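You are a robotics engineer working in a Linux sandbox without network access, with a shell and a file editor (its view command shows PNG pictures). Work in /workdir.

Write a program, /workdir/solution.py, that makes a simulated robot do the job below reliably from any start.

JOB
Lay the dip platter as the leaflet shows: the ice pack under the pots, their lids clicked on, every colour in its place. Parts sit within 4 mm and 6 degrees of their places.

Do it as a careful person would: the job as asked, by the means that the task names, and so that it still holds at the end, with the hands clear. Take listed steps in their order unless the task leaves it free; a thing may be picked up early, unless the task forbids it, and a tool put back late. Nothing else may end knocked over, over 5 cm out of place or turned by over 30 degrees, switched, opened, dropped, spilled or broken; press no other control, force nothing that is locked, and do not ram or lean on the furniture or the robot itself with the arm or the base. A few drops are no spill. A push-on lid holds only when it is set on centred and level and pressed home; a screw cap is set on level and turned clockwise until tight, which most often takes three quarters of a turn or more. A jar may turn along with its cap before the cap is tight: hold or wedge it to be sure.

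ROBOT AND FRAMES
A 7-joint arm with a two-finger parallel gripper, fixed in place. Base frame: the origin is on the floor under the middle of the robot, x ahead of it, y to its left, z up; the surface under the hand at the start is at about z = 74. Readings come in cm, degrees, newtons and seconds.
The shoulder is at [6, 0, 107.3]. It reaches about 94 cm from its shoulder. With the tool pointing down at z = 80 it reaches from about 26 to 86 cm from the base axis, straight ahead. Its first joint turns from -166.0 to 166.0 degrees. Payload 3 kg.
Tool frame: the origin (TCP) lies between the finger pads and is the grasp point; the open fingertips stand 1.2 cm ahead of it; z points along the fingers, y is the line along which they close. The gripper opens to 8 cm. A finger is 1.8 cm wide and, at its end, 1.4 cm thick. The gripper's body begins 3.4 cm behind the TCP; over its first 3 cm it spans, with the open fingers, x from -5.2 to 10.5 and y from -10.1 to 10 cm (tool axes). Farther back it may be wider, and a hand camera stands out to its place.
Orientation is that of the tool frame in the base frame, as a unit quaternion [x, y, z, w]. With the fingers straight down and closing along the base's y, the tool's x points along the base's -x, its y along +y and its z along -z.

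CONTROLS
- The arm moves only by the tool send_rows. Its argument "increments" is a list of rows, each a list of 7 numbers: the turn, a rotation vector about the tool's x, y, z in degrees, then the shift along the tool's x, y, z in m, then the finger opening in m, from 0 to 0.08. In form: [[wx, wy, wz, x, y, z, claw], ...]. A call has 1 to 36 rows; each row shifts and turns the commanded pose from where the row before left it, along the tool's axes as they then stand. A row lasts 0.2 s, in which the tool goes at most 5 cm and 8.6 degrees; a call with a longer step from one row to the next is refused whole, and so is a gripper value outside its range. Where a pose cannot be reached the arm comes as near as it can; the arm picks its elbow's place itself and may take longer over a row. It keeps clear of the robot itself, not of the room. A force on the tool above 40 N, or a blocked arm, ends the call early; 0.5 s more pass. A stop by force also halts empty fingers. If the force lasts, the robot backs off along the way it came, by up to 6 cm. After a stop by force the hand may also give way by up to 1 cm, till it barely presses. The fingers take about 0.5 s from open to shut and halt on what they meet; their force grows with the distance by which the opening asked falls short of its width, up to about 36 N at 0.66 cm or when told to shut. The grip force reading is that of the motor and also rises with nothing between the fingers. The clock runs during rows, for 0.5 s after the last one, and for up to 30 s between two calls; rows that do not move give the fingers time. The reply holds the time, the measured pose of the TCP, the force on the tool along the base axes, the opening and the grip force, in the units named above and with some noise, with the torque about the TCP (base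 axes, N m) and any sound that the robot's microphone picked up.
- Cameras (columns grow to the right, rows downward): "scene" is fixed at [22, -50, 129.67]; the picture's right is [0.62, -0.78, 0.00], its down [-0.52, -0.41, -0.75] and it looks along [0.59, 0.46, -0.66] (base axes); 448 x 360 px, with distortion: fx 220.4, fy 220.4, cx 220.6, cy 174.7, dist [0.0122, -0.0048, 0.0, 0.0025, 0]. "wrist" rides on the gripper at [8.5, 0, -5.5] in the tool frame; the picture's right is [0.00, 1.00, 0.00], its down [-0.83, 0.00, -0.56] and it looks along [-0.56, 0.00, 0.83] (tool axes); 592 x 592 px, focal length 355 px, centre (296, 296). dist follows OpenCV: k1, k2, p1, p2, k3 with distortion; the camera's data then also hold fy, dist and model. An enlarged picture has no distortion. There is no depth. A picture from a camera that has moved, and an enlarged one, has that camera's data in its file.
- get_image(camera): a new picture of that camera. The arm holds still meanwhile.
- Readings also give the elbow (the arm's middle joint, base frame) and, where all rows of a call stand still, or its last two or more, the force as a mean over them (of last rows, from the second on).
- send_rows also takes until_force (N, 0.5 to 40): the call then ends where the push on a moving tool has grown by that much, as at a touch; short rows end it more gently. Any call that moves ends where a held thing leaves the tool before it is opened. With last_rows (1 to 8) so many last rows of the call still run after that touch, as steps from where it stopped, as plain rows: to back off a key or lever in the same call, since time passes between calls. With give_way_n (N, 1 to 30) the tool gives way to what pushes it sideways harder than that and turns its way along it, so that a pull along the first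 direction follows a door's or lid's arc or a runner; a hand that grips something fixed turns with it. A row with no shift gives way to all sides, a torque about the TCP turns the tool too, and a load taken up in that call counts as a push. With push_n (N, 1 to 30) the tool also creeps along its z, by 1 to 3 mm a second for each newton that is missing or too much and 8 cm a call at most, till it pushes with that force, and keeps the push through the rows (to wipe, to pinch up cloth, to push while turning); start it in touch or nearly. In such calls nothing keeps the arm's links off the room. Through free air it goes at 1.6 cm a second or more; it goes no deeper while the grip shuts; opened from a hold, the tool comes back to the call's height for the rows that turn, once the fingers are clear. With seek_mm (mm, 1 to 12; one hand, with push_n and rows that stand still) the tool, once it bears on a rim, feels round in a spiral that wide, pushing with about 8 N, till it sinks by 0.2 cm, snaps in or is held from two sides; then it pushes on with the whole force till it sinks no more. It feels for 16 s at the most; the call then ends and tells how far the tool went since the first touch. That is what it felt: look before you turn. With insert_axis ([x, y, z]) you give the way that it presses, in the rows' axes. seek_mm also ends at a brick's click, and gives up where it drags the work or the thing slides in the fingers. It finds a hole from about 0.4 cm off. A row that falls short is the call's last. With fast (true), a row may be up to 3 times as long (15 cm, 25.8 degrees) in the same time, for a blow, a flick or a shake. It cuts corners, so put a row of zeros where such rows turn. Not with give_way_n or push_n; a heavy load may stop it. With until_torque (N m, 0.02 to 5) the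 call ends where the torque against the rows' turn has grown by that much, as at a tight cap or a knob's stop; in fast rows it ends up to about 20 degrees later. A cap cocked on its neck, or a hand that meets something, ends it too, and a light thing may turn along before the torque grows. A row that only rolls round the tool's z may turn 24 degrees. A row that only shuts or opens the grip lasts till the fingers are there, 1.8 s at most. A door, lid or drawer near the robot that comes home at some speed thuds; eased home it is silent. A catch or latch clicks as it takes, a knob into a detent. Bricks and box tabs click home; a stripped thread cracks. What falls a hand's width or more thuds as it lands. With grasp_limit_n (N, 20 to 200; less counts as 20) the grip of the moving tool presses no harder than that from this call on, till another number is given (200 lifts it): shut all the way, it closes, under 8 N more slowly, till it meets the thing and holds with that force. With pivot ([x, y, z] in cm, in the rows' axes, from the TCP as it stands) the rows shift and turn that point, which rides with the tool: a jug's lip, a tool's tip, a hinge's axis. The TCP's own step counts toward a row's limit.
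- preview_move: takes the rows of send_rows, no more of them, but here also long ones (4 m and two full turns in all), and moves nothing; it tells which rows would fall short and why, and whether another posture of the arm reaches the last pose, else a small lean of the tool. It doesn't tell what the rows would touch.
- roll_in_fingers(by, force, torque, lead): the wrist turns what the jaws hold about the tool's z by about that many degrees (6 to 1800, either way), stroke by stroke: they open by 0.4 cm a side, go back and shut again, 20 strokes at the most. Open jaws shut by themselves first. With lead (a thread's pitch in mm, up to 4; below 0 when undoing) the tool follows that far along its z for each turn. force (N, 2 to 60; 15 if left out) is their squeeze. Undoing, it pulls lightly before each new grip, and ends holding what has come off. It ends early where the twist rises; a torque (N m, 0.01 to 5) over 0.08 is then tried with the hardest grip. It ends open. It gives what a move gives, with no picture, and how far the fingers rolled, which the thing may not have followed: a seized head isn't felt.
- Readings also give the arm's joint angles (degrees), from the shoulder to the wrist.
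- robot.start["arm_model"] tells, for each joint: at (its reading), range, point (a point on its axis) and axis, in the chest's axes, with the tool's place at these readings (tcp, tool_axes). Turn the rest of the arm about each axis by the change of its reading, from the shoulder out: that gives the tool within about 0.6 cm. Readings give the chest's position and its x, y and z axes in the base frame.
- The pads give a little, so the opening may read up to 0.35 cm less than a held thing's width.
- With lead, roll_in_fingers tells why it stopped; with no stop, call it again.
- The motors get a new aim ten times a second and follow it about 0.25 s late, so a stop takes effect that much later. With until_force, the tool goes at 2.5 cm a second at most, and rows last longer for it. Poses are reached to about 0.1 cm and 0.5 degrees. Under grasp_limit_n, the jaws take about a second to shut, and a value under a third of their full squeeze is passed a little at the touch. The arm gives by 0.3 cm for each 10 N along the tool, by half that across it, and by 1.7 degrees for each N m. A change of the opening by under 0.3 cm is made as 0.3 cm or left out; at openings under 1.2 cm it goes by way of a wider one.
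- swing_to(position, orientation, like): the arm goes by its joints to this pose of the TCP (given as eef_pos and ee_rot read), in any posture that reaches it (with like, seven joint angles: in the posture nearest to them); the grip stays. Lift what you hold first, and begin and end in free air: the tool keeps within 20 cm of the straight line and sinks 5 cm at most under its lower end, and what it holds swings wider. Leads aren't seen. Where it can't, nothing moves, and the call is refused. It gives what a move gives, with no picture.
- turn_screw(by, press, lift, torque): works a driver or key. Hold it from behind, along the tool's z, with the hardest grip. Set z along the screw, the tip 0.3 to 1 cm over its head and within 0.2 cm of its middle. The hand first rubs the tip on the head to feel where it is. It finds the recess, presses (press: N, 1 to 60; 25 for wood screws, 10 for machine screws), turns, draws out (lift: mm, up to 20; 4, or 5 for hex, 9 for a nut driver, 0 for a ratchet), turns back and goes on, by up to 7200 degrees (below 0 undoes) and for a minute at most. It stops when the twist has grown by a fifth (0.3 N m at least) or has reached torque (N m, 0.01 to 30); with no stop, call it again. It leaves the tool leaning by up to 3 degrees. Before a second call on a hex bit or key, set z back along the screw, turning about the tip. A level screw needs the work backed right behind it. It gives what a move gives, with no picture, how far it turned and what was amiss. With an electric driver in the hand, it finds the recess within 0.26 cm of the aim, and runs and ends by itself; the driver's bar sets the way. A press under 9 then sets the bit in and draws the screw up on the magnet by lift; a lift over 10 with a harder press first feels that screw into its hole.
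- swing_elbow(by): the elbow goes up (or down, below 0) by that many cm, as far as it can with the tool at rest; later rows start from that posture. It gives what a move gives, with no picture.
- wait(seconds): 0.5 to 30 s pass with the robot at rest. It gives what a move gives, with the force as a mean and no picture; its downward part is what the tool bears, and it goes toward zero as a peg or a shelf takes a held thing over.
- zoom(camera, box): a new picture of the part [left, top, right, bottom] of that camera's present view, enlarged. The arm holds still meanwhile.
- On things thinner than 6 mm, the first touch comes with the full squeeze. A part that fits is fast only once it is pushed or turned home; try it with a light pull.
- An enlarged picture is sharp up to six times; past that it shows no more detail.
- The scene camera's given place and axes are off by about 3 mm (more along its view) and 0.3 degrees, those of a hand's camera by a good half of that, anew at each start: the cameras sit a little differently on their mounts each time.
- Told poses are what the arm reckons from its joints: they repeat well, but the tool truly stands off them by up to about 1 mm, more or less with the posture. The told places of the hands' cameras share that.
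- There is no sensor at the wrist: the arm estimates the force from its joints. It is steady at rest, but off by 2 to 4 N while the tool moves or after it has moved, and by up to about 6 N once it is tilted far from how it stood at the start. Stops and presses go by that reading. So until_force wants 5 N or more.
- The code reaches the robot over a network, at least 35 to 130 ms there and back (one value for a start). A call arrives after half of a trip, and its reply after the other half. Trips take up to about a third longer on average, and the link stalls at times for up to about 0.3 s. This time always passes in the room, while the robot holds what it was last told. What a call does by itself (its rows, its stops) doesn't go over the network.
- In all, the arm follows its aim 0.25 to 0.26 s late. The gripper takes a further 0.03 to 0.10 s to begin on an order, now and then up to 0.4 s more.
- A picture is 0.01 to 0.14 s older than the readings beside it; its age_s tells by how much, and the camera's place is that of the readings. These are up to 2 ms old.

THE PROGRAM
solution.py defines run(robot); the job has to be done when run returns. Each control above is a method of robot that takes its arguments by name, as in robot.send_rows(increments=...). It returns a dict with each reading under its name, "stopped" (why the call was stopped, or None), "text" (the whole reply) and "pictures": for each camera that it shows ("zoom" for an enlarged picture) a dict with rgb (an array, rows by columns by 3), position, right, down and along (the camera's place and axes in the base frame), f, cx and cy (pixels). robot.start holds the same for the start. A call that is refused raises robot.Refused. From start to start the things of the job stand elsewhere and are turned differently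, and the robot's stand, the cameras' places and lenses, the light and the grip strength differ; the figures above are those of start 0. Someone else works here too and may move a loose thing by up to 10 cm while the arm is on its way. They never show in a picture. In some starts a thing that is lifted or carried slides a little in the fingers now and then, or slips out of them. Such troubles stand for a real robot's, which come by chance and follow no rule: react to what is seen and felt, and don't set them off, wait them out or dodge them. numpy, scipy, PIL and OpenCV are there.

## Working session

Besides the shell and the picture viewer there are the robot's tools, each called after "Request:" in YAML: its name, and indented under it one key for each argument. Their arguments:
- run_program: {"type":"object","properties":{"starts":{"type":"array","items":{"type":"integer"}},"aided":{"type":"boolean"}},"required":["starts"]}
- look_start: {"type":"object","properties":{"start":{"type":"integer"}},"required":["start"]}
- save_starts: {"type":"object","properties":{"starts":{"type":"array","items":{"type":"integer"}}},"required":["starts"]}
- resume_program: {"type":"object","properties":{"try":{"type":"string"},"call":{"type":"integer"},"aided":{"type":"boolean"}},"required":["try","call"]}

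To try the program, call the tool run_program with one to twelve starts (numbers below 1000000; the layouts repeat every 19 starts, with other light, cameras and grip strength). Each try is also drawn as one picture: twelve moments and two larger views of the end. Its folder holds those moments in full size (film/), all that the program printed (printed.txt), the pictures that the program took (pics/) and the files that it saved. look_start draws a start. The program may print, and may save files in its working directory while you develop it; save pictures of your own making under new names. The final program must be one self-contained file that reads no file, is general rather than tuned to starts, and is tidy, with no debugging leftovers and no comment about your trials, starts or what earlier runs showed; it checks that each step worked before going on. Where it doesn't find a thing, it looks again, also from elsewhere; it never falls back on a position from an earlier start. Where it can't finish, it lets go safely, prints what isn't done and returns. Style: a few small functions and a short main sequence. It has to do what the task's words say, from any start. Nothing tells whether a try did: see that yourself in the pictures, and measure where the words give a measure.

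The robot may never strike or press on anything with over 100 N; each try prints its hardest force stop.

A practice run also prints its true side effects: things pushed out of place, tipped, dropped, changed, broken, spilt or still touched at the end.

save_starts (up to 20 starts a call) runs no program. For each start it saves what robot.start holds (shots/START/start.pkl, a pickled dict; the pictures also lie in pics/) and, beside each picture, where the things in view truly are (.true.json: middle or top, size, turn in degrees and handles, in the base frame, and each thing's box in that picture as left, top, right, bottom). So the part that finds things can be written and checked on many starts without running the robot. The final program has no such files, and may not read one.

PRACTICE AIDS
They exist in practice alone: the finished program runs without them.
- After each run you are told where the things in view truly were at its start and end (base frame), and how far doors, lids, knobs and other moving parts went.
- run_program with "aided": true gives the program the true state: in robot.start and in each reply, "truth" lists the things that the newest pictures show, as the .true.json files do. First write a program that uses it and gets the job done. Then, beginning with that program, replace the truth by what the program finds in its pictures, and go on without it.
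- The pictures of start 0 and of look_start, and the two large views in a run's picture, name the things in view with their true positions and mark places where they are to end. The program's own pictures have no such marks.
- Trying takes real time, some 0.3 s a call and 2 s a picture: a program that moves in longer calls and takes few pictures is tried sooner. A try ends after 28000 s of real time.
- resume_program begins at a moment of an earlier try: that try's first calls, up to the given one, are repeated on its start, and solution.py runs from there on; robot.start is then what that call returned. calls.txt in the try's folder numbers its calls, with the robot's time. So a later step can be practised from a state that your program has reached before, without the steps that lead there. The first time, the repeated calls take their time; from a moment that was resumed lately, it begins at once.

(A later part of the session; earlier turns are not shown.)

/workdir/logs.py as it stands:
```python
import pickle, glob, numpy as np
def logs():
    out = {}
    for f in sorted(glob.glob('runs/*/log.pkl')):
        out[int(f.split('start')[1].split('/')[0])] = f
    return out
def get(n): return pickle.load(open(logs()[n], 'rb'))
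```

```bash
cd /workdir && cat src/80_job.py; cat build.sh; cat hooks.py; cat drops.py
```

```text
# ---------------------------------------------------------------- taking a part

HOVER = 7.0                                       # how far over its work the hand stops to look
SEATING = np.array([0.1, 0.04, 0.1, 1, 1, 1])     # how far off the plan a part may sit in the fingers


def hover_over(arm, table, load):
    """Goes over the part until it shows where it is expected; gives the plan for it as it lies."""
    for inertia in 1, 4, 16, 64:
        over = shifted(load.grasp, HOVER * EZ)
        arm.opening = max(load.opening, 4.0)
        both_ends = [look_at(arm, table, load.part, 26, 0)] if load.part in table.parts["ice"] else []
        arm.travel(within_reach(over), table.relief())
        if not table.confirm(load.part, [*both_ends, arm.look()], 0.5):
            raise Setback("it is not where it was")
        if not (load := plan_for(table, load.part, arm.pose, load.aside, inertia=inertia)):
            raise Setback("no grasp is free")
        if (gap(over, shifted(load.grasp, HOVER * EZ)) < (2.0, 20)).all():
            return load
    raise Setback("it does not keep still")


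def pick_up(arm, table, load):
    part, arm.opening = load.part, load.opening
    part.misses.append(load.grasp)
    arm.move_exactly(shifted(load.grasp, 3.0 * EZ))
    if arm.lower(3.0, 0.4) > 0.4:
        raise Setback("the fingers met something")
    arm.grip(0.0, grasp_limit_n=part.kind.squeeze)
    if not 0.75 * load.width - 0.1 < arm.width < load.width + 0.35:
        arm.grip(load.opening)
        part.doubts.append(part.pose)
        raise Setback("the fingers did not close on it")
    load.pose = shifted(load.pose, (inv(arm.pose) @ load.grasp)[:3, 3] * (1, 0, 1))
    load.view = arm.look()
    arm.load, arm.heard, part.laid, part.pressed = load, "", False, False
    arm.lift(2.5)


def in_hand(load, view, near, spread):
    """The held part's pose in the tool's frame as the view shows it, and how surely."""
    tool = view.hand.pose
    at, share = fit(Thing(load.part.name, load.part.shape, tool @ near), [view], [], spread, tool)
    return inv(tool) @ at, share


def follow_slide(load, view):
    """Notes it if the part has slid down in the fingers: each of the two pictures has to speak for its own pose."""
    def share(view, at):
        return in_hand(load, view, at, SEATING / 10)[1]

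    old, down = in_hand(load, load.view, load.pose, SEATING)[0], unit(-view.hand.pose[2, :3] * (1, 0, 1))
    ways = [down] if down[2] > 0.97 else [down, EZ]
    new = max((shifted(old, far * way) for way in ways for far in np.arange(0.15, 1.5, 0.05)), key=lambda at: share(view, at))
    if min(share(load.view, old) - share(load.view, new), share(view, new) - share(view, old)) > 0.08:
        load.pose, load.view = new @ inv(old) @ load.pose, view
    seen, sure = in_hand(load, view, load.pose, SEATING)
    if sure > 0.78 and not load.part.kind.drop:
        load.pose = seen
    load.part.pose = view.hand.pose @ load.pose


# ---------------------------------------------------------------- putting it down

def find_base(table, part, view):
    """Sees where exactly the thing is that the part belongs in or on; False if it should show and does not."""
    base, others = part.base, table.others(part.base)
    if edges_in_view(view, base, [view.hand, *others])[-1] < 0.15:
        return True
    spread = (0.2, 0.2, 0.01, 0.01, 0.01, 0.5) if part.kind.clicks else (0.45, 0.45, 0.08, 0.01, 0.01, 1.2)
    at, share = fit(base, [view], others, spread)
    if share > table.SURE:
        base.move_to(at)
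    return share > table.SURE


def hook_on(arm, lid, tool):
    """Brings a lid down tilted, draws its low side against the pot and levels it, so that it cannot catch on the rim."""
    way = unit(np.cross(EZ, tool[:3, 1]))
    low = pose(lid.goal[:3, 3] + 2.4 * way)

    def tilted(angle, by=0):
        return shifted(nudged(low, np.r_[0, 0, 0, angle * np.cross(EZ, way)]) @ inv(low) @ tool, by)

    arm.move_exactly(tilted(10, 0.3 * way + 1.3 * EZ))
    arm.lower(1.1, 0.2)
    arm.follow([shifted(arm.aim, -slide * way) for slide in (0.2, 0.4, 0.55)], until_force=6)
    arm.follow([tilted(angle, (arm.aim - tilted(10))[:3, 3]) for angle in (8, 6, 4, 2, 0)], until_force=6)
    arm.follow([shifted(tool, (arm.aim - tool)[2, 3] * EZ)], until_force=6)


def go_in(arm, load, relief, aside):
    """Lowers the held part, gently from where it comes near anything; tells how far short it stopped."""
    part, tool = load.part, load.lowest(relief)
    if part.kind.clicks and load.spot is None:
        hook_on(arm, part, shifted(tool, aside))
        return arm.lower(max(arm.pose[2, 3] - tool[2, 3], 0) + 0.1, 0.2)
    early = max(relief.rise((tool @ load.pose)[None], part.shape.surface[::3])[0, 3], 0.8) + 0.7
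    arm.move_exactly(shifted(tool, aside + early * EZ))
    left = arm.lower(early + 0.1 * np.allclose(tool, load.target))
    if left > part.kind.short and part.kind.feels and load.spot is None:
        left -= arm.feel_in()
    return left


def likely_miss(load, relief, left):
    """A guess at the way in which the held part is off, from how far short it was stopped."""
    at = load.lowest(relief) @ load.pose
    ways = circle(8, yaw_of(at))
    rises = relief.rise(np.array([shifted(at, 0.4 * way) for way in ways]), load.part.shape.surface)[:, 0]
    return ways[np.argmin(abs(rises - left) + RANDOM.uniform(0, 0.4, len(ways)))]


def put_down(arm, table, load):
    """Brings the part into its place or onto its spot, and lets go once it is in."""
    relief, aside = table.relief(load.part), np.zeros(3)
    if load.part.kind.from_front and load.spot is None:
        arm.travel(shifted(load.target, table.platter.pose[:3, :3] @ (-13, 0, 2.5)), relief, floor=4.8)
    for _ in range(4):
        tool = load.lowest(relief)
        height = max(relief.rise((tool @ load.pose)[None], load.part.shape.surface[::3])[0, 2], 1) + 4.5
        arm.travel(within_reach(shifted(tool, height * EZ)), relief)
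        view = arm.look()
        follow_slide(load, view)
        if load.spot is None and not find_base(table, load.part, view):
            raise Setback("its place has moved")
        relief = table.relief(load.part)
        if (left := go_in(arm, load, relief, aside)) < load.part.kind.short:
            return let_go(arm, table, load)
        aside = -0.2 * likely_miss(load, relief, left)
        arm.lift(3)
    raise Setback("it does not go in")


def let_go(arm, table, load):
    arm.load, part = None, load.part
    arm.grip(min(load.width + 0.6, 8.0))
    if load.spot is None:
        part.move_to(part.goal)
    else:
        part.move_to(table.at_rest(part, load.target @ load.pose)[0])
        part.detours += 1
    arm.lift(HOVER)


def misplacement(part):
    """How far the part is from its place, in cm and in degrees."""
    middle = pose(part.shape.surface.mean(0))
    far, angle = gap(part.pose @ middle, part.goal @ middle)
    return far, np.degrees(norm(part.pose[:3, 2] - part.goal[:3, 2])) if len(part.kind.twins) in (1, len(ALL_TURNS)) else angle


def in_place(part):
    """A loose part has to lie close to its place; the others are held there once they are in."""
    far, angle = misplacement(part)
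    if part.kind.room:
        return far < part.kind.room + 0.025 * part.nudges and angle < 5
    return far < 0.48 * (1 + part.laid) and angle < 5 * (1 + part.laid)


def look_at(arm, table, part, distance, heading):
    return look_from(arm, table, carry(inv(table.boards.pose), top_of(part, part.pose)) * (1, 1, 0) + 2 * EZ, distance, -10, heading)


def check(arm, table, part):
    """Sees how the part lies that is under the hand; a divider shows only its edge from there."""
    views = [arm.look()]
    if part in table.parts["dividers"]:
        views.append(look_at(arm, table, part, 21, 50))
    if not (table.confirm(part, views, 0.25) or table.confirm(part, views, 0.6)):
        raise Setback("it is not where it was put")
    if misplacement(part)[0] < 3:
        find_base(table, part, views[0])


# ---------------------------------------------------------------- pressing it home

def hover_tips(arm, table, part, stroke=0):
    """Brings the nearly shut fingertips over the part; gives the point on it that they aim at."""
    tool, _ = tips_on(part, table.relief(part), arm.pose, stroke)
    arm.opening = 1.0
    arm.travel(shifted(tool, HOVER * EZ), table.relief())
    return (tool @ inv(TIPS))[:3, 3]


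def touch(arm, point, early=0.8):
    """Sets the fingertips on the point, going gently from so far over it; tells how far over it they touch."""
    arm.move_exactly(pose(point + (0.1 + early) * EZ, arm.aim[:3, :3]) @ TIPS)
    return arm.lower(early + 0.8, 0.2) - 0.8


def rub(arm, stops):
    """Draws the fingertips through these offsets while they press down lightly, as far as that goes easily."""
    pressing = shifted(arm.aim, -0.13 * EZ)
    arm.follow([pressing] * 2)
    for stop in stops:
        arm.follow([shifted(pressing, shift) for shift in np.linspace((arm.aim - pressing)[:3, 3], stop, 5)[1:]], until_force=8)


def press_on(arm, table, lid):
    """Presses the lid with the fingertips until it clicks."""
    top, idle, lid.pressed = hover_tips(arm, table, lid), arm.force[2], True
    touch(arm, top)
    for _ in range(10):
        if "snap" in arm.heard or arm.force[2] - idle > 29:
            break
        arm.follow([shifted(arm.aim, -0.25 * EZ)])
    arm.lift(HOVER)
    if "snap" not in arm.heard:
        raise Setback("it did not click on")


def lies_flat(arm, table, pack):
    """Feels whether the ice pack lies on the floor of its bed; if not, rubs it to and fro so that it falls off its ledge."""
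    hover_tips(arm, table, pack)
    flat_down = touch(arm, top_of(pack, pack.goal), 2.5) < 0.33
    if not flat_down:
        rub(arm, (pack.goal - pack.pose)[:3, 3] * (0.7, 0.7, 0) + 0.6 * np.array([EX, -EX, EY, -EY]) @ pack.goal[:3, :3].T)
        pack.pose = pack.goal
    arm.lift(HOVER)
    return flat_down


def inspect(arm, table, part):
    """Takes a close look at a part that is about in its place; tells whether it is."""
    hover_tips(arm, table, part)
    check(arm, table, part)
    return in_place(part)


def draw_home(arm, table, part):
    """Draws a part that lies loose in its compartment to the middle, with the fingertips on top of it."""
    if not inspect(arm, table, part):
        part.nudges += 1
        length = np.ptp(part.shape.surface, axis=0)
        arms = np.outer((0, -0.35, 0.35), length * (length == length.max()))
        strokes = (carry(part.goal, arms + part.shape.surface.mean(0)) - carry(part.pose, arms + part.shape.surface.mean(0))) * (1, 1, 0)
        k = np.argmax(norm(strokes, axis=1) - (0, 0.12, 0.12))
        stroke = strokes[k] + part.kind.rolls * part.pose[:3, 1] * (strokes[k] @ part.pose[:3, 1])
        touch(arm, top_of(part, part.pose) + part.pose[:3, :3] @ arms[k] - stroke / 4)
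        rub(arm, [stroke + 0.06 * unit(stroke)])
        arm.lift(HOVER)
        part.pose = nudged(part.pose, between(part.pose, part.goal) / 2)
        check(arm, table, part)


def dislodge(arm, table, part):
    """Draws a part that cannot be grasped where it lies some way along, with the fingertips on top of it."""
    stroke = freeing_stroke(table, part, arm.pose)
    touch(arm, hover_tips(arm, table, part, stroke), 1.5)
    arm.follow([shifted(arm.aim, share * stroke) for share in np.linspace(0, 1, 20)], push_n=8)
    arm.lift(HOVER)
    part.pose = shifted(part.pose, stroke)
    raise Setback("no grasp was free, so it was drawn aside")


# ---------------------------------------------------------------- the job

def put_aside(arm, table, load):
    """Puts what the hand holds on the handiest free spot."""
    options, relief = [], table.relief(load.part)
    for spot, turns, slack, cost in spots_for(table, load.part):
        costs = cost + costs_at(spot @ turns @ inv(load.pose), relief, load.width + 0.6, slack)
        options.append((costs.min(), spot, turns[costs.argmin()]))
    _, load.spot, load.twin = min(options, key=lambda option: option[0])
    put_down(arm, table, load)


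def find_again(arm, table, part):
    """Looks for the part all over the table, and then from near, from two sides; gives the views."""
    near = []
    for _ in range(3):
        views = survey(arm, table, [part], near)
        near = [look_at(arm, table, part, 22, heading) for heading in (-30, 40)]
        if table.confirm(part, near, 0.5):
            return views
        part.doubts.append(part.pose)
    raise Setback("it is lost")


def find_gone(arm, table, things):
    if things:
        with suppress(Setback):
            survey(arm, table, things)


def recover(arm, table, part):
    """Frees the hand and sees where the part, its place and their neighbours are now."""
    for _ in range(3):
        with suppress(Setback):
            if arm.load:
                put_aside(arm, table, arm.load)
            arm.grip(min(arm.width + 0.4, 8.0))
            if arm.pose[2, 3] < table.boards.pose[2, 3] + 20:
                arm.lift(HOVER)
            return find_gone(arm, table, table.refresh(find_again(arm, table, part), part))
    raise Setback(f"the {part.name} {'could not be put down' if arm.load else 'is lost'}")


def carry_over(arm, table, load):
    load = hover_over(arm, table, load)
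    pick_up(arm, table, load)
    put_down(arm, table, load)
    check(arm, table, load.part)


def bring_home(arm, table, part):
    """Does what is left to do for a part that lies in its place, or nearly."""
    if part.kind.clicks:
        press_on(arm, table, part)
    elif part in table.parts["ice"] and not lies_flat(arm, table, part):
        return check(arm, table, part)
    elif not in_place(part):
        draw_home(arm, table, part)
    part.laid = in_place(part)


def is_done(table, part):
    """The ice pack is out of sight and out of reach once the holder is on."""
    return part.laid and (in_place(part) or part in table.parts["ice"] and table.parts["holder"][0].laid)


def is_nearly_home(part):
    return misplacement(part)[0] < 0.6 * part.kind.drop or in_place(part) and not part.pressed


def is_astray(table, part):
    """Whether it lies on the platter where it does not belong, in the way of the others."""
    return (abs(carry(inv(table.platter.pose), top_of(part, part.pose))[:2]) < (10, 14)).all() and not is_nearly_home(part)


def lay_all(arm, table, parts):
    """Lays the parts of one step, and sets right what goes wrong on the way."""
    for _ in range(4 * len(parts) + 12):
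        if not (waiting := [part for part in parts if not is_done(table, part)]):
            return
        waiting = [part for part in waiting if is_astray(table, part)] or waiting
        part = min(waiting, key=lambda part: misplacement(part)[0])
        try:
            if is_nearly_home(part):
                bring_home(arm, table, part)
            elif load := next_load(table, waiting, arm.pose):
                part = load.part
                carry_over(arm, table, load)
            else:
                dislodge(arm, table, part)
        except Setback as setback:
            print(f"{part.name}: {setback}")
            recover(arm, table, part)
    raise Setback(f"the {part.name} could not be laid")


def look_over(arm, table):
    """Looks at the platter from two sides, and closely at what seems out of place; tells whether all is in place."""
    arm.grip(8.0)
    middle = carry(inv(table.boards.pose), table.platter.pose[:3, 3] + 3 * EZ)
    find_gone(arm, table, table.refresh([look_from(arm, table, middle + (0, y, 0), 24, -20) for y in (6, -6)]))
    with suppress(Setback):
        return all(is_done(table, part) or misplacement(part)[0] < 2 and inspect(arm, table, part) for part in table.loose)
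    return False


def give_up(arm, table, reason):
    """Sets down what the hand holds, takes the hand clear and tells what is left to do."""
    with suppress(Setback, arm.robot.Refused):
        if arm.load:
            put_aside(arm, table, arm.load)
    with suppress(Setback, arm.robot.Refused):
        if arm.load:
            arm.lower(arm.pose[2, 3] - table.boards.pose[2, 3])
        arm.load = None
        arm.grip(min(arm.width + 1, 8.0))
        arm.lift(HOVER)
    left = [part.name for part in table.loose if not is_done(table, part)]
    print(f"Not finished: {reason}. Not laid: {', '.join(left)}.")


def run(robot):
    arm, table = Arm(robot), Table()
    try:
        views = find_boards(arm, table)
        table.first_views = survey(arm, table, table.things[1:], views[1:2])
        table.first_finds = [copy(part) for part in table.loose]
        read_leaflet(arm, table)
        for _ in range(3):
            for parts in table.parts.values():
                lay_all(arm, table, parts)
            if look_over(arm, table):
                return print("The platter is laid.")
        raise Setback("parts keep leaving their places")
    except (Setback, robot.Refused) as reason:
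        give_up(arm, table, reason)
#!/bin/sh
cd /workdir; cat src/[0-9]*.py > solution.py
[ "$1" = dev ] && cat hooks.py >> solution.py
[ -n "$2" ] && { echo "_DROP = dict($2)" >> solution.py; cat drops.py >> solution.py; }
python undefined.py; wc -l solution.py


# ================= DEV HOOKS =================
import pickle as _pk, time as _tm, traceback as _tb
np.set_printoptions(precision=2, suppress=True, linewidth=200)
_D = dict(n=0, truth=[], arm=None, table=None, t0=_tm.time(), calls=0, clock=0)
_LOG = []
def _log(*a): _LOG.append('%3d c%d t%.0f ' % (_D['n'], _D['calls'], _D['clock']) + ' '.join(str(x) for x in a))
def _tname(t): return {'dip spoon':'spoon','white divider':'divider','clear pot lid':'lid','red pepper bundle':'pepper bundle','white radish bundle':'radish bundle','baby corn bundle':'corn bundle','bamboo platter':'platter'}.get(t['name'], t['name'].replace(' dip', ''))
_H = {'platter':4.8,'ice pack':1.8,'pot holder':2.8,'lid':1.4,'spoon':11.2,'divider':2.8}
def _err(thing, at=None):
    at = thing.pose if at is None else at
    c = [t for t in _D['truth'] if _tname(t) == thing.name]
    if not c or at is None: return ''
    mid = carry(at, (0, 0, _H.get(thing.name, 5.2 if 'pot' in thing.name else 3.45) / 2)); t = min(c, key=lambda t: norm(mid - t['centre']))
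    if norm(mid - t['centre']) > 4: return '(true far %s)' % np.array(t['centre'])
    S = _D['table'].boards.pose
    return 'ERR %s yaw %.1f tilt %.0f/%.0f' % ((mid - t['centre']) @ S[:3, :3], (yaw_of(at) - t['yaw'] - 90 + 90) % 180 - 90, np.degrees(np.arccos(min(1, at[2, 2]))), t['tilt'])
def _st(at): return None if at is None else (inv(_D['table'].boards.pose) @ at)[:3, 3]
class _Robot:
    def __init__(s, r): s.r, s.start, s.Refused = r, r.start, r.Refused
    def __getattr__(s, k):
        def call(**kw):
            rep = getattr(s.r, k)(**kw); _D['calls'] += 1; _D['clock'] = rep.get('clock', _D['clock'])
            _D['text'] = rep.get('text', '')
            if k == 'get_image': _D['truth'] = rep.get('truth', [])
            if rep.get('stopped') or rep.get('heard'): _log('   ', k, str(rep.get('stopped'))[:50], rep.get('heard'), 'F', rep.get('wrist_force'), 'w', rep.get('width'), _st(pose(rep['eef_pos'])) if _D['table'].boards.pose is not None else '')
            return rep
        return call
def _wrap(owner, name, after=None, before=None):
    f = getattr(owner, name) if owner else globals()[name]
    def g(*a, **k):
        if before: before(*a, **k)
        try: r = f(*a, **k)
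        except Setback as e:
            _log('  !!', name, e); raise
        if after: after(r, *a, **k)
        return r
    setattr(owner, name, g) if owner else globals().__setitem__(name, g)
def _pic(r, arm):
    _D['n'] += 1; t = _D['table']
    _pk.dump(dict(pic={k: v for k, v in r.items() if k != 'rgb'}, jpg=cv2.imencode('.png', r['rgb'])[1], fix=arm.camera_fix, mount=arm.mount, gain=arm.gain, width=arm.width, truth=_D['truth'],
                  poses=[x.pose for x in t.things], places=[(x.base and t.things.index(x.base), x.place) for x in t.things], load=arm.load and (t.things.index(arm.load.part), arm.load.pose, None)), open('v%03d.pkl' % _D['n'], 'wb'))
_wrap(Arm, 'picture', _pic)
_wrap(Arm, '__init__', lambda r, a, *k: _D.update(arm=a))
_wrap(Table, '__init__', lambda r, t: _D.update(table=t))
_wrap(None, 'judged', lambda r, *a: _D['js'].append(round(float(r[1]), 2)))
_D['js'] = []
def _js(): j = _D['js'][-8:]; _D['js'] = []; return j
_wrap(Table, 'search', lambda r, t, th, v: _log('search', th.name, r, _js(), _st(th.pose), _err(th)))
_wrap(Table, 'confirm', lambda r, t, th, *a: _log('confirm', th.name, r, _js(), _st(th.pose), _err(th), 'off %.2f %.1f' % tuple(misplacement(th)) if th.base and misplacement(th)[0] < 3 else ''))
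_wrap(None, 'plan_for', lambda r, t, p, *a, **k: _log('plan', p.name, *(['NONE'] if r is None else ['PARK' if r.spot is not None else '', 'pick', stance(r.grasp)[3:].round(), 'put', stance(r.target)[3:].round(), 'open %.1f' % r.opening])))
_wrap(None, 'in_hand', lambda r, *a: _D['js'].append(round(float(r[1]), 2)))
_wrap(None, 'follow_slide', lambda r, l, v: _log('  inhand', _js()[-6:], 'SLID %s' % between(_D['was'], l.pose) if l.view is v else '', 'w', _D['arm'].width, _err(l.part)), lambda l, v: _D.update(was=l.pose))
_wrap(None, 'fit', lambda r, *a: _D.update(q=r[1]))
_wrap(None, 'go_in', lambda r, a, l, *k: _log('  go_in', r, 'dz %.2f' % (a.pose - l.target)[2, 3]))
_wrap(None, 'rub', lambda r, a, s: _log('  rub', np.array(s)[-1], _st(a.pose), a.force))
_wrap(Arm, 'feel_in', lambda r, a: _log('  FEEL sank %.2f' % r, _D['text'][:160].replace('\n', ' ')))
_wrap(None, 'check', lambda r, a, t, p: _log('CHECK', p.name, 'off %.2f %.1f' % tuple(misplacement(p))))
_wrap(None, 'find_base', lambda r, t, p, v: _log('  base', r, 'q %.2f' % _D['q'], 'vis %.2f' % edges_in_view(v, p.base, [v.hand, *t.others(p.base)])[-1], _st(p.base.pose), _err(p.base)))
_wrap(Arm, 'lower', lambda r, a, *k: _log('  lower', k, 'left %.2f' % r, 'F', a.force))
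_wrap(Arm, 'move_exactly', lambda r, a, g: gap(a.pose, g)[0] > 0.06 and _log('  exact', between(g, a.pose)))
_wrap(None, 'freeing_stroke', lambda r, t, p, *a: _log('STROKE', p.name, r @ t.boards.pose[:3, :3]))
for _n in ('press_on', 'lies_flat', 'recover', 'survey', 'draw_home', 'look_over', 'put_aside'): _wrap(None, _n, None, (lambda n: lambda *a, **k: _log(n))(_n))
_run = run
for _n in ('pick_up', 'put_down', 'hover_over'): _wrap(None, _n)
def run(robot):
    try: _run(_Robot(robot))
    except Exception: print(_tb.format_exc()[-900:]); _log(_tb.format_exc())
    finally:
        print('pics', _D['n'], 'calls', _D['calls'], 'real %.0f' % (_tm.time() - _D['t0']))
        open('log.txt', 'w').write('\n'.join(_LOG) + '\n')

# ---- deliberate drops
_R = np.random.default_rng()
_follow = Arm.follow
def _dfollow(arm, path, **o):
    k = _D.get('count')
    if arm.load and k is not None:
        if k < len(path) and not o:
            _D['count'] = None; part = arm.load.part; part._dropped = getattr(part, '_dropped', 0) + 1
            path = list(path[:k + 2])
            steps = [(between(a, b).reshape(2, 3) @ a[:3, :3]) for a, b in zip([arm.aim, *path], path)]
            rows = [[*sw, *sh / 100, (0 if i < k else min(arm.width + 0.7, 8)) / 100] for i, (sh, sw) in enumerate(steps)]
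            arm.note(arm.robot.send_rows(increments=np.array(rows + [[0] * 6 + rows[-1][-1:]] * 2).tolist())); arm.aim = arm.pose
            _log('DROP', part.name, _st(arm.pose @ arm.load.pose))
            part.pose, arm.load = arm.pose @ arm.load.pose, None
            raise Setback('dropped on purpose')
        _D['count'] = k - len(path)
    return _follow(arm, path, **o)
Arm.follow = _dfollow
def _arm_drop(r, arm, table, load):
    if not getattr(load.part, '_dropped', 0) and _R.random() < _DROP.get(load.part.name.split()[-1], 0): _D['count'] = int(_R.integers(0, 34 if load.part.name == 'spoon' else 22))
_wrap(None, 'pick_up', _arm_drop)
_wrap(None, 'follow_slide', None, lambda *a: _D.update(count=None))
_lay_all, _recover = lay_all, recover
def recover(arm, table, part):
    _D['recs'] = _D.get('recs', 0) + 1
    if _D['recs'] > 9 + 4 * ('bundle' in part.name or part.name == 'divider') or _tm.time() - _D['t0'] > _DROP.get('limit', 6000): raise Setback('too many recoveries')
    _recover(arm, table, part)
_fa = find_again
def find_again(arm, table, part):
    _D['fa'] = _D.get('fa', 0) + 1
    if _D['fa'] > _D['recs'] + 1: raise Setback('cut')
    return _fa(arm, table, part)
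def _try(arm, table, parts):
    _D['recs'] = _D['fa'] = 0
    try: _lay_all(arm, table, parts); return True
    except Setback as e:
        _log('FAILED', e); print('FAILED', e)
        if arm.load or parts[0].name in ('ice pack', 'pot holder') or 'pot' in parts[0].name: raise
def lay_all(arm, table, parts):
    if parts[0].name != 'spoon' or not _DROP.get('cycles'): return _try(arm, table, parts)
    for k, part in enumerate(list(parts)):
        for n in range(_DROP['cycles']):
            if _tm.time() - _D['t0'] > _DROP.get('limit', 6000): break
            part._dropped = 0
            if not _try(arm, table, [part]): break
            _log('RECOVERED', _D['recs'])
            if n + 1 < _DROP['cycles']:
                try: carry_over(arm, table, plan_for(table, part, arm.pose, aside=True)); part.detours = 0; part.misses = []; part.doubts = []
                except Setback: _D['recs'] = _D['fa'] = 0; recover(arm, table, part)
    raise Setback('cycles over')
def look_over(arm, table): return True
```

```bash
cd /workdir && tail -60 solution.py; ls runs | tail -8; cat runs/031*/printed.txt | head -40; cat t_lost.py; cat dev.py
```

```text
    def grip(self, opening, **options):
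        self.opening = opening
        self.follow([self.aim], **options)

    def travel(self, goal, relief, floor=6.5):
        """Goes up, across and down to goal, just high enough to clear everything and to keep so far over the table."""
        a, b = stance(self.aim), stance(goal)
        points = hand_points(max(self.width, self.opening))
        if self.load:
            points = np.vstack([points, carry(self.load.pose, self.load.part.shape.surface[::3])])
        way = np.array([tool_at(*at) for at in np.linspace(a, b, 40)])
        height = max((way[:, 2, 3] + relief.rise(way, points)[:, -1]).max() + 1.5, relief.ground + floor - (way[:, 2, :3] @ points.T).min())
        for at in a, b:
            self.move(within_reach(tool_at(*at[:2], max(height, at[2]), *at[3:])))
        if height > b[2]:
            self.move(goal, 2.0)

    def picture(self):
        self.note(self.robot.wait(seconds=0.5))
        self.aim = self.pose
        return self.robot.get_image(camera="wrist")["pictures"]["wrist"]

    def view_of(self, picture):
        camera = camera_of(picture)
        return View(picture, camera @ self.camera_fix, camera @ inv(self.mount), self.width, self.gain)

    def look(self):
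        return self.view_of(self.picture())

    def pose_to_see(self, point, distance, axes):
        """The pose with these axes from which the camera looks at the point."""
        return pose(point - axes @ carry(self.mount, distance * EZ), axes)

class R2:
    def __init__(s, r): s.r, s.start = r, r.start
    def send_rows(s, **k): s.last = s.r.send_rows(**k); return s.last

def run(robot):
    import pickle, time
    rr = R2(robot); arm = Arm(rr); R = np.random.default_rng(int(abs(arm.pose[1, 3]) * 100)); out = []; t0 = time.time()
    home = tool_at(52, 0, 105, 45); arm.move(home); like = rr.last['joint angles'] if 'joint angles' in rr.last else None
    print([k for k in rr.last if k != 'text'])
    key = [k for k in rr.last if 'joint' in k and 'allow' not in k][0]; like = rr.last[key]
    while time.time() - t0 < 500:
        x, y = R.uniform((38, -36), (62, 36)); lean = R.uniform(35, 54); way = R.uniform(0, 2 * np.pi)
        g = tool_at(x, y, 88, R.uniform(-180, 180), lean * np.cos(way), lean * np.sin(way))
        if not np.isfinite(strain(shifted(g, -10 * EZ)[None])[0]) or np.hypot(x, y) < 46: continue
        mode = len(out) // 15 % 2
        a, b = stance(arm.aim), stance(g); ok = 'ok'
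        way = [tool_at(*a[:2], 92, *a[3:]), *([tool_at(*a[:2], 92, a[3]), tool_at(*b[:2], 92, b[3])] if mode else []), tool_at(*b[:2], 92, *b[3:]), g]
        for k, w in enumerate(way):
            try: arm.move(w)
            except Setback as e: ok = '%d %s' % (k, e); break
        out.append((mode, a, b, ok, rr.last[key], rr.last['text']))
        if ok != 'ok':
            try:
                arm.note(robot.swing_to(position=home[:3, 3].tolist(), orientation=Rotation.from_matrix(home[:3, :3]).as_quat().tolist(), like=like)); arm.aim = arm.pose
            except robot.Refused as e: print('refused', str(e)[:200]); break
    pickle.dump(out, open('prev.pkl', 'wb')); print([(m, sum(o[0] == m for o in out), sum(o[0] == m and o[3] != 'ok' for o in out)) for m in (0, 1)])
029_start54
029_start55
030_start58
030_start63
030_start84
030_start86
031_start58
031_start63
['stopped', 'clock', 'eef_pos', 'ee_rot', 'wrist_force', 'moment', 'width', 'finger_force', 'joint angles', 'elbow', "joints allow a turn about the tool's z of", 'chest position', 'chest axes', 'pictures']
[(0, 45, 0), (1, 38, 1)]
['stopped', 'clock', 'eef_pos', 'ee_rot', 'wrist_force', 'moment', 'width', 'finger_force', 'joint angles', 'elbow', "joints allow a turn about the tool's z of", 'chest position', 'chest axes', 'pictures']
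[(0, 45, 2), (1, 34, 1)]
exec(open('dev.py').read())
TN={'dip spoon':'spoon','white divider':'divider','clear pot lid':'lid','red pepper bundle':'pepper bundle','white radish bundle':'radish bundle','baby corn bundle':'corn bundle','bamboo platter':'platter'}
H={'platter':4.8,'ice pack':1.8,'pot holder':2.8,'lid':1.4,'spoon':11.2,'divider':2.8}
def err(T,thing,S):
    c=[t for t in T if TN.get(t['name'],t['name'].replace(' dip',''))==thing.name]
    if not c: return 'no truth'
    mid=carry(thing.pose,(0,0,H.get(thing.name,5.2 if 'pot' in thing.name else 3.45)/2)); t=min(c,key=lambda t:norm(mid-t['centre']))
    return 'at %s ERR %s tilt %.0f/%.0f'%(carry(inv(S),mid),(mid-t['centre'])@S[:3,:3],np.degrees(np.arccos(min(1,thing.pose[2,2]))),t['tilt'])
_j=judged; J=[]
def judged(*a):
    r=_j(*a); J.append(round(float(r[1]),2)); return r
def setup(run,pics,refs,first):
    L=[load_v(run,n) for n in pics]; tb=L[-1][1]; tb0=load_v(run,first)[1]
    tb.first_views=[load_v(run,n)[0] for n in refs]; tb.first_finds=tb0.loose
    for t in tb.things:
        if t.base: t.base.fitting.append(t); t.laid=bool(in_place(t))
    return [l[0] for l in L],tb,sum((l[2]['truth'] for l in L),[])
def trial(run,pics,k,refs=(4,5,6,7),first=8):
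    vs,tb,T=setup(run,pics,refs,first); th=tb.things[k]; th.laid=False; J.clear(); t0=time.time()
    r=tb.search(th,vs); print(run,pics[0],th.name,r,J,err(T,th,tb.boards.pose),'%.0fs'%(time.time()-t0),flush=True)
    return vs,tb,th
if __name__=='__main__' and len(sys.argv)==1:
    v,tb,d=load_v('022_start67',107); print([(i,t.name,carry(inv(tb.boards.pose),t.pose[:3,3]).round()) for i,t in enumerate(tb.things) if t.name in('spoon','divider')])
    for run,p,k in [('022_start67',76,11),('022_start67',86,12),('022_start67',104,11),('022_start65',100,16),('022_start65',108,16)]:
        trial(run,list(range(p,p+4)),k)
import glob, pickle, json, time, sys, os
for f in sorted(glob.glob('/workdir/src/[0-9]*.py')): exec(compile(open(f).read(), f, 'exec'))
from PIL import Image
from logs import get
np.set_printoptions(precision=2, suppress=True, linewidth=170)
CAM = pose((8.5,0,-5.5), np.array([[0,1,0],[-0.8267,0,-0.5626],[-0.5626,0,0.8267]]).T)
def overlay(view, things, others=(), scale=2):
    im = cv2.resize(np.clip(view.rgb,0,255).astype(np.uint8), None, fx=scale, fy=scale, interpolation=cv2.INTER_CUBIC)
    for t in things:
        eye = carry(inv(t.pose), view.camera[:3,3]); p, w, ok, _ = t.shape.outline(eye)
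        ok &= ~t.shape.hides(eye, p, -0.05); P = carry(t.pose, p[ok])
        P = P[~view.hidden(P, [o for o in list(things)+list(others) if o is not t] + [view.hand]*(t.name!='fingers'))]
        for a in view.project(P):
            if abs(a).max() < 3000: cv2.circle(im, tuple(np.round(((a+.5)*scale-.5)*16).astype(int)), 20, (255,0,255), -1, cv2.LINE_AA, 4)
    return im
def sheet(ims, cols=2, out='view/m.png'):
    h, w = ims[0].shape[:2]; W = np.zeros((h*((len(ims)+cols-1)//cols), w*cols, 3), np.uint8)
    for i, im in enumerate(ims): W[i//cols*h:i//cols*h+h, i%cols*w:i%cols*w+w] = im
    Image.fromarray(W).save(out)
def truth(layout):
    T = []
    for f in ('scene', 'wrist'):
        for t in json.load(open(f'/workdir/shots/{layout}/pics/000_{f}.true.json'))['things']:
            if not any(t['name']==u['name'] and t['centre']==u['centre'] for u in T): T.append(t)
    return T
def start_of(layout): return pickle.load(open(f'/workdir/shots/{layout}/start.pkl','rb'))
def reading(s): return pose(s['eef_pos'], Rotation.from_quat(s['ee_rot']).as_matrix())
def tpose(t): return flat(t['centre'][0], t['centre'][1], t['foot_top_z'][0], t['yaw']+90)
def load_v(run, n):
    d = pickle.load(open(glob.glob(f'/workdir/runs/{run}*')[0] + '/v%03d.pkl' % n, 'rb')); pic = dict(d['pic'], rgb=cv2.imdecode(d['jpg'], 1))
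    cam = camera_of(pic); v = View(pic, cam @ d['fix'], cam @ inv(d['mount']), d['width'], d['gain']); tb = Table()
    for t, p, (b, pl) in zip(tb.things, d['poses'], d['places']):
        t.pose, t.place = p, pl; t.base = None if b is None else tb.things[b]
    return v, tb, d
def crop(v, point, half, size=400, im=None, scale=1):
    c = v.project(np.array(point, float)); im = np.clip(v.rgb, 0, 255).astype(np.uint8) if im is None else im
    k = size / (2 * half); M = np.array([[k / scale, 0, size / 2 - k * c[0]], [0, k / scale, size / 2 - k * c[1]]])
    return cv2.warpAffine(im, M, (size, size), flags=cv2.INTER_CUBIC)
```

```bash
cd /workdir && grep -n -B12 -A6 "fell short" runs/030_start84/log.txt | head -120; echo ======; grep -n -B12 -A6 "fell short" runs/030_start86/log.txt | head -60
```

```text
327-103 c608 t1124 confirm divider True [0.74, 0.77, 0.74, 0.73] [-4.53 -2.69  0.8 ] ERR [ 0.06  0.13 -0.02] yaw -0.2 tilt 0/0 off 0.09 0.2
328-103 c608 t1124 confirm divider True [0.72, 0.71, 0.72, 0.72] [-4.68  7.92  0.79] ERR [ 0.09  0.06 -0.04] yaw -0.3 tilt 0/0 off 0.10 0.3
329-103 c608 t1124 confirm carrot bundle True [0.74, 0.75, 0.68] [ -9.44 -30.54   0.8 ] ERR [ 0.03 -0.02  0.  ] yaw -0.0 tilt 0/0 
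330-103 c608 t1124 confirm cucumber bundle True [0.67, 0.67, 0.68] [-12.14 -38.4    0.8 ] ERR [0.05 0.03 0.  ] yaw 0.1 tilt 0/0 
331-103 c608 t1124 confirm pepper bundle True [0.72, 0.73, 0.71] [ -9.46 -25.03   0.8 ] ERR [-0.   -0.03  0.  ] yaw 0.1 tilt 0/0 
332-103 c608 t1124 confirm radish bundle True [0.73, 0.74, 0.73] [ -9.39 -19.52   0.8 ] ERR [ 0.12  0.04 -0.  ] yaw 0.0 tilt 0/0 
333-103 c608 t1124 confirm corn bundle True [0.77, 0.77, 0.77] [-20.2  -40.66  -0.  ]  
334-103 c608 t1124 plan divider PARK pick [224.  31. -32.] put [ 15.  12. -43.] open 4.8
335-104 c613 t1142 confirm divider True [0.89, 0.63, 0.86] [-13.15  16.8    0.2 ] ERR [ 0.02  0.09 -0.02] yaw 0.2 tilt 90/90 
336-104 c613 t1142 plan divider PARK pick [225.  27. -26.] put [ 15.  14. -51.] open 4.8
337-104 c616 t1147   exact [-0.06  0.11 -0.08  0.17  0.19 -0.13]
338-104 c617 t1149   lower (3.0, 0.4) left 0.12 F [-0.3 -0.3  1.1]
339:105 c624 t1163   !! put_down the arm fell short
340-105 c624 t1163 recover
341-105 c624 t1163 put_aside
342:105 c626 t1166   !! put_down the arm fell short
343:105 c626 t1166   !! put_aside the arm fell short
344-105 c626 t1166 put_aside
345:105 c628 t1169   !! put_down the arm fell short
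346:105 c628 t1169   !! put_aside the arm fell short
347-105 c628 t1169 put_aside
348:105 c630 t1172   !! put_down the arm fell short
349:105 c630 t1172   !! put_aside the arm fell short
350-105 c630 t1172   !! recover the divider could not be put down
351-105 c630 t1172 FAILED the divider could not be put down
352-105 c630 t1172 put_aside
353:105 c632 t1174   !! put_down the arm fell short
354:105 c632 t1174   !! put_aside the arm fell short
355-105 c634 t1184     send_rows stopped in row 9: the force on the tool changed by None F [0.4, 0.9, 0.2] w 2.71 [-18.76  13.17   3.97]
356-105 c634 t1184   lower (np.float64(14.552105312912303),) left 3.97 F [0.4 0.9 0.2]
======
499-166 c927 t1713 confirm radish bundle True [0.69, 0.71, 0.7] [ -9.45 -19.56   0.8 ] ERR [ 0.03 -0.05  0.02] yaw 0.1 tilt 0/0 
500-166 c927 t1713 confirm corn bundle True [0.7, 0.7, 0.63] [-13.63 -43.79  -0.01]  
501-166 c927 t1713 plan divider PARK pick [ 45. -32.  32.] put [ -0.  -0. -45.] open 4.8
502-166 c927 t1713 plan divider NONE
503-167 c932 t1728 confirm divider True [0.91, 0.91, 0.91] [-27.65   2.68   0.21] ERR [ 0.02 -0.08 -0.01] yaw 0.4 tilt 90/90 
504-167 c932 t1728 plan divider PARK pick [ 45. -32.  32.] put [ -0.  -0. -45.] open 4.8
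505-167 c934 t1734     send_rows stopped in row 8: the force on the tool changed by None F [-0.7, 1.6, 0.7] w 4.79 [-27.21   1.27   1.52]
506-167 c934 t1734   lower (3.0, 0.4) left 0.01 F [-0.7  1.6  0.7]
507-169 c943 t1748   inhand [0.28, 0.79, 0.59, 0.7, 0.77, 0.77]  w 2.67 ERR [ 0.01 -0.05  0.07] yaw 15.3 tilt 90/90
508-169 c946 t1752   exact [ 0.1  -0.08 -0.01 -0.09  0.25  0.4 ]
509-169 c947 t1754   lower (1.6,) left 0.53 F [ 0.9 -0.5  3. ]
510-169 c947 t1754   go_in 0.5300000000000011 dz 0.42
511:169 c949 t1757   !! put_down the arm fell short
512-169 c949 t1757 recover
513-169 c951 t1760 survey
514-175 c976 t1796 search divider True [0.29, 0.38, 0.27, 0.28, 0.32, 0.26, 0.1, 0.66] [-26.07  45.95   4.4 ] (true far [18.9 71.7 75.5])
515-177 c984 t1831 confirm divider False [0.16] [-26.07  45.95   4.4 ] (true far [18.9 71.7 75.5]) 
516-177 c984 t1831 survey
517-183 c1009 t1866 search divider True [0.51, 0.46, 0.48, 0.38, 0.47, 0.34, 0.49, 0.49] [-15.1   63.89   4.48] (true far [18.9 71.7 75.5])
```

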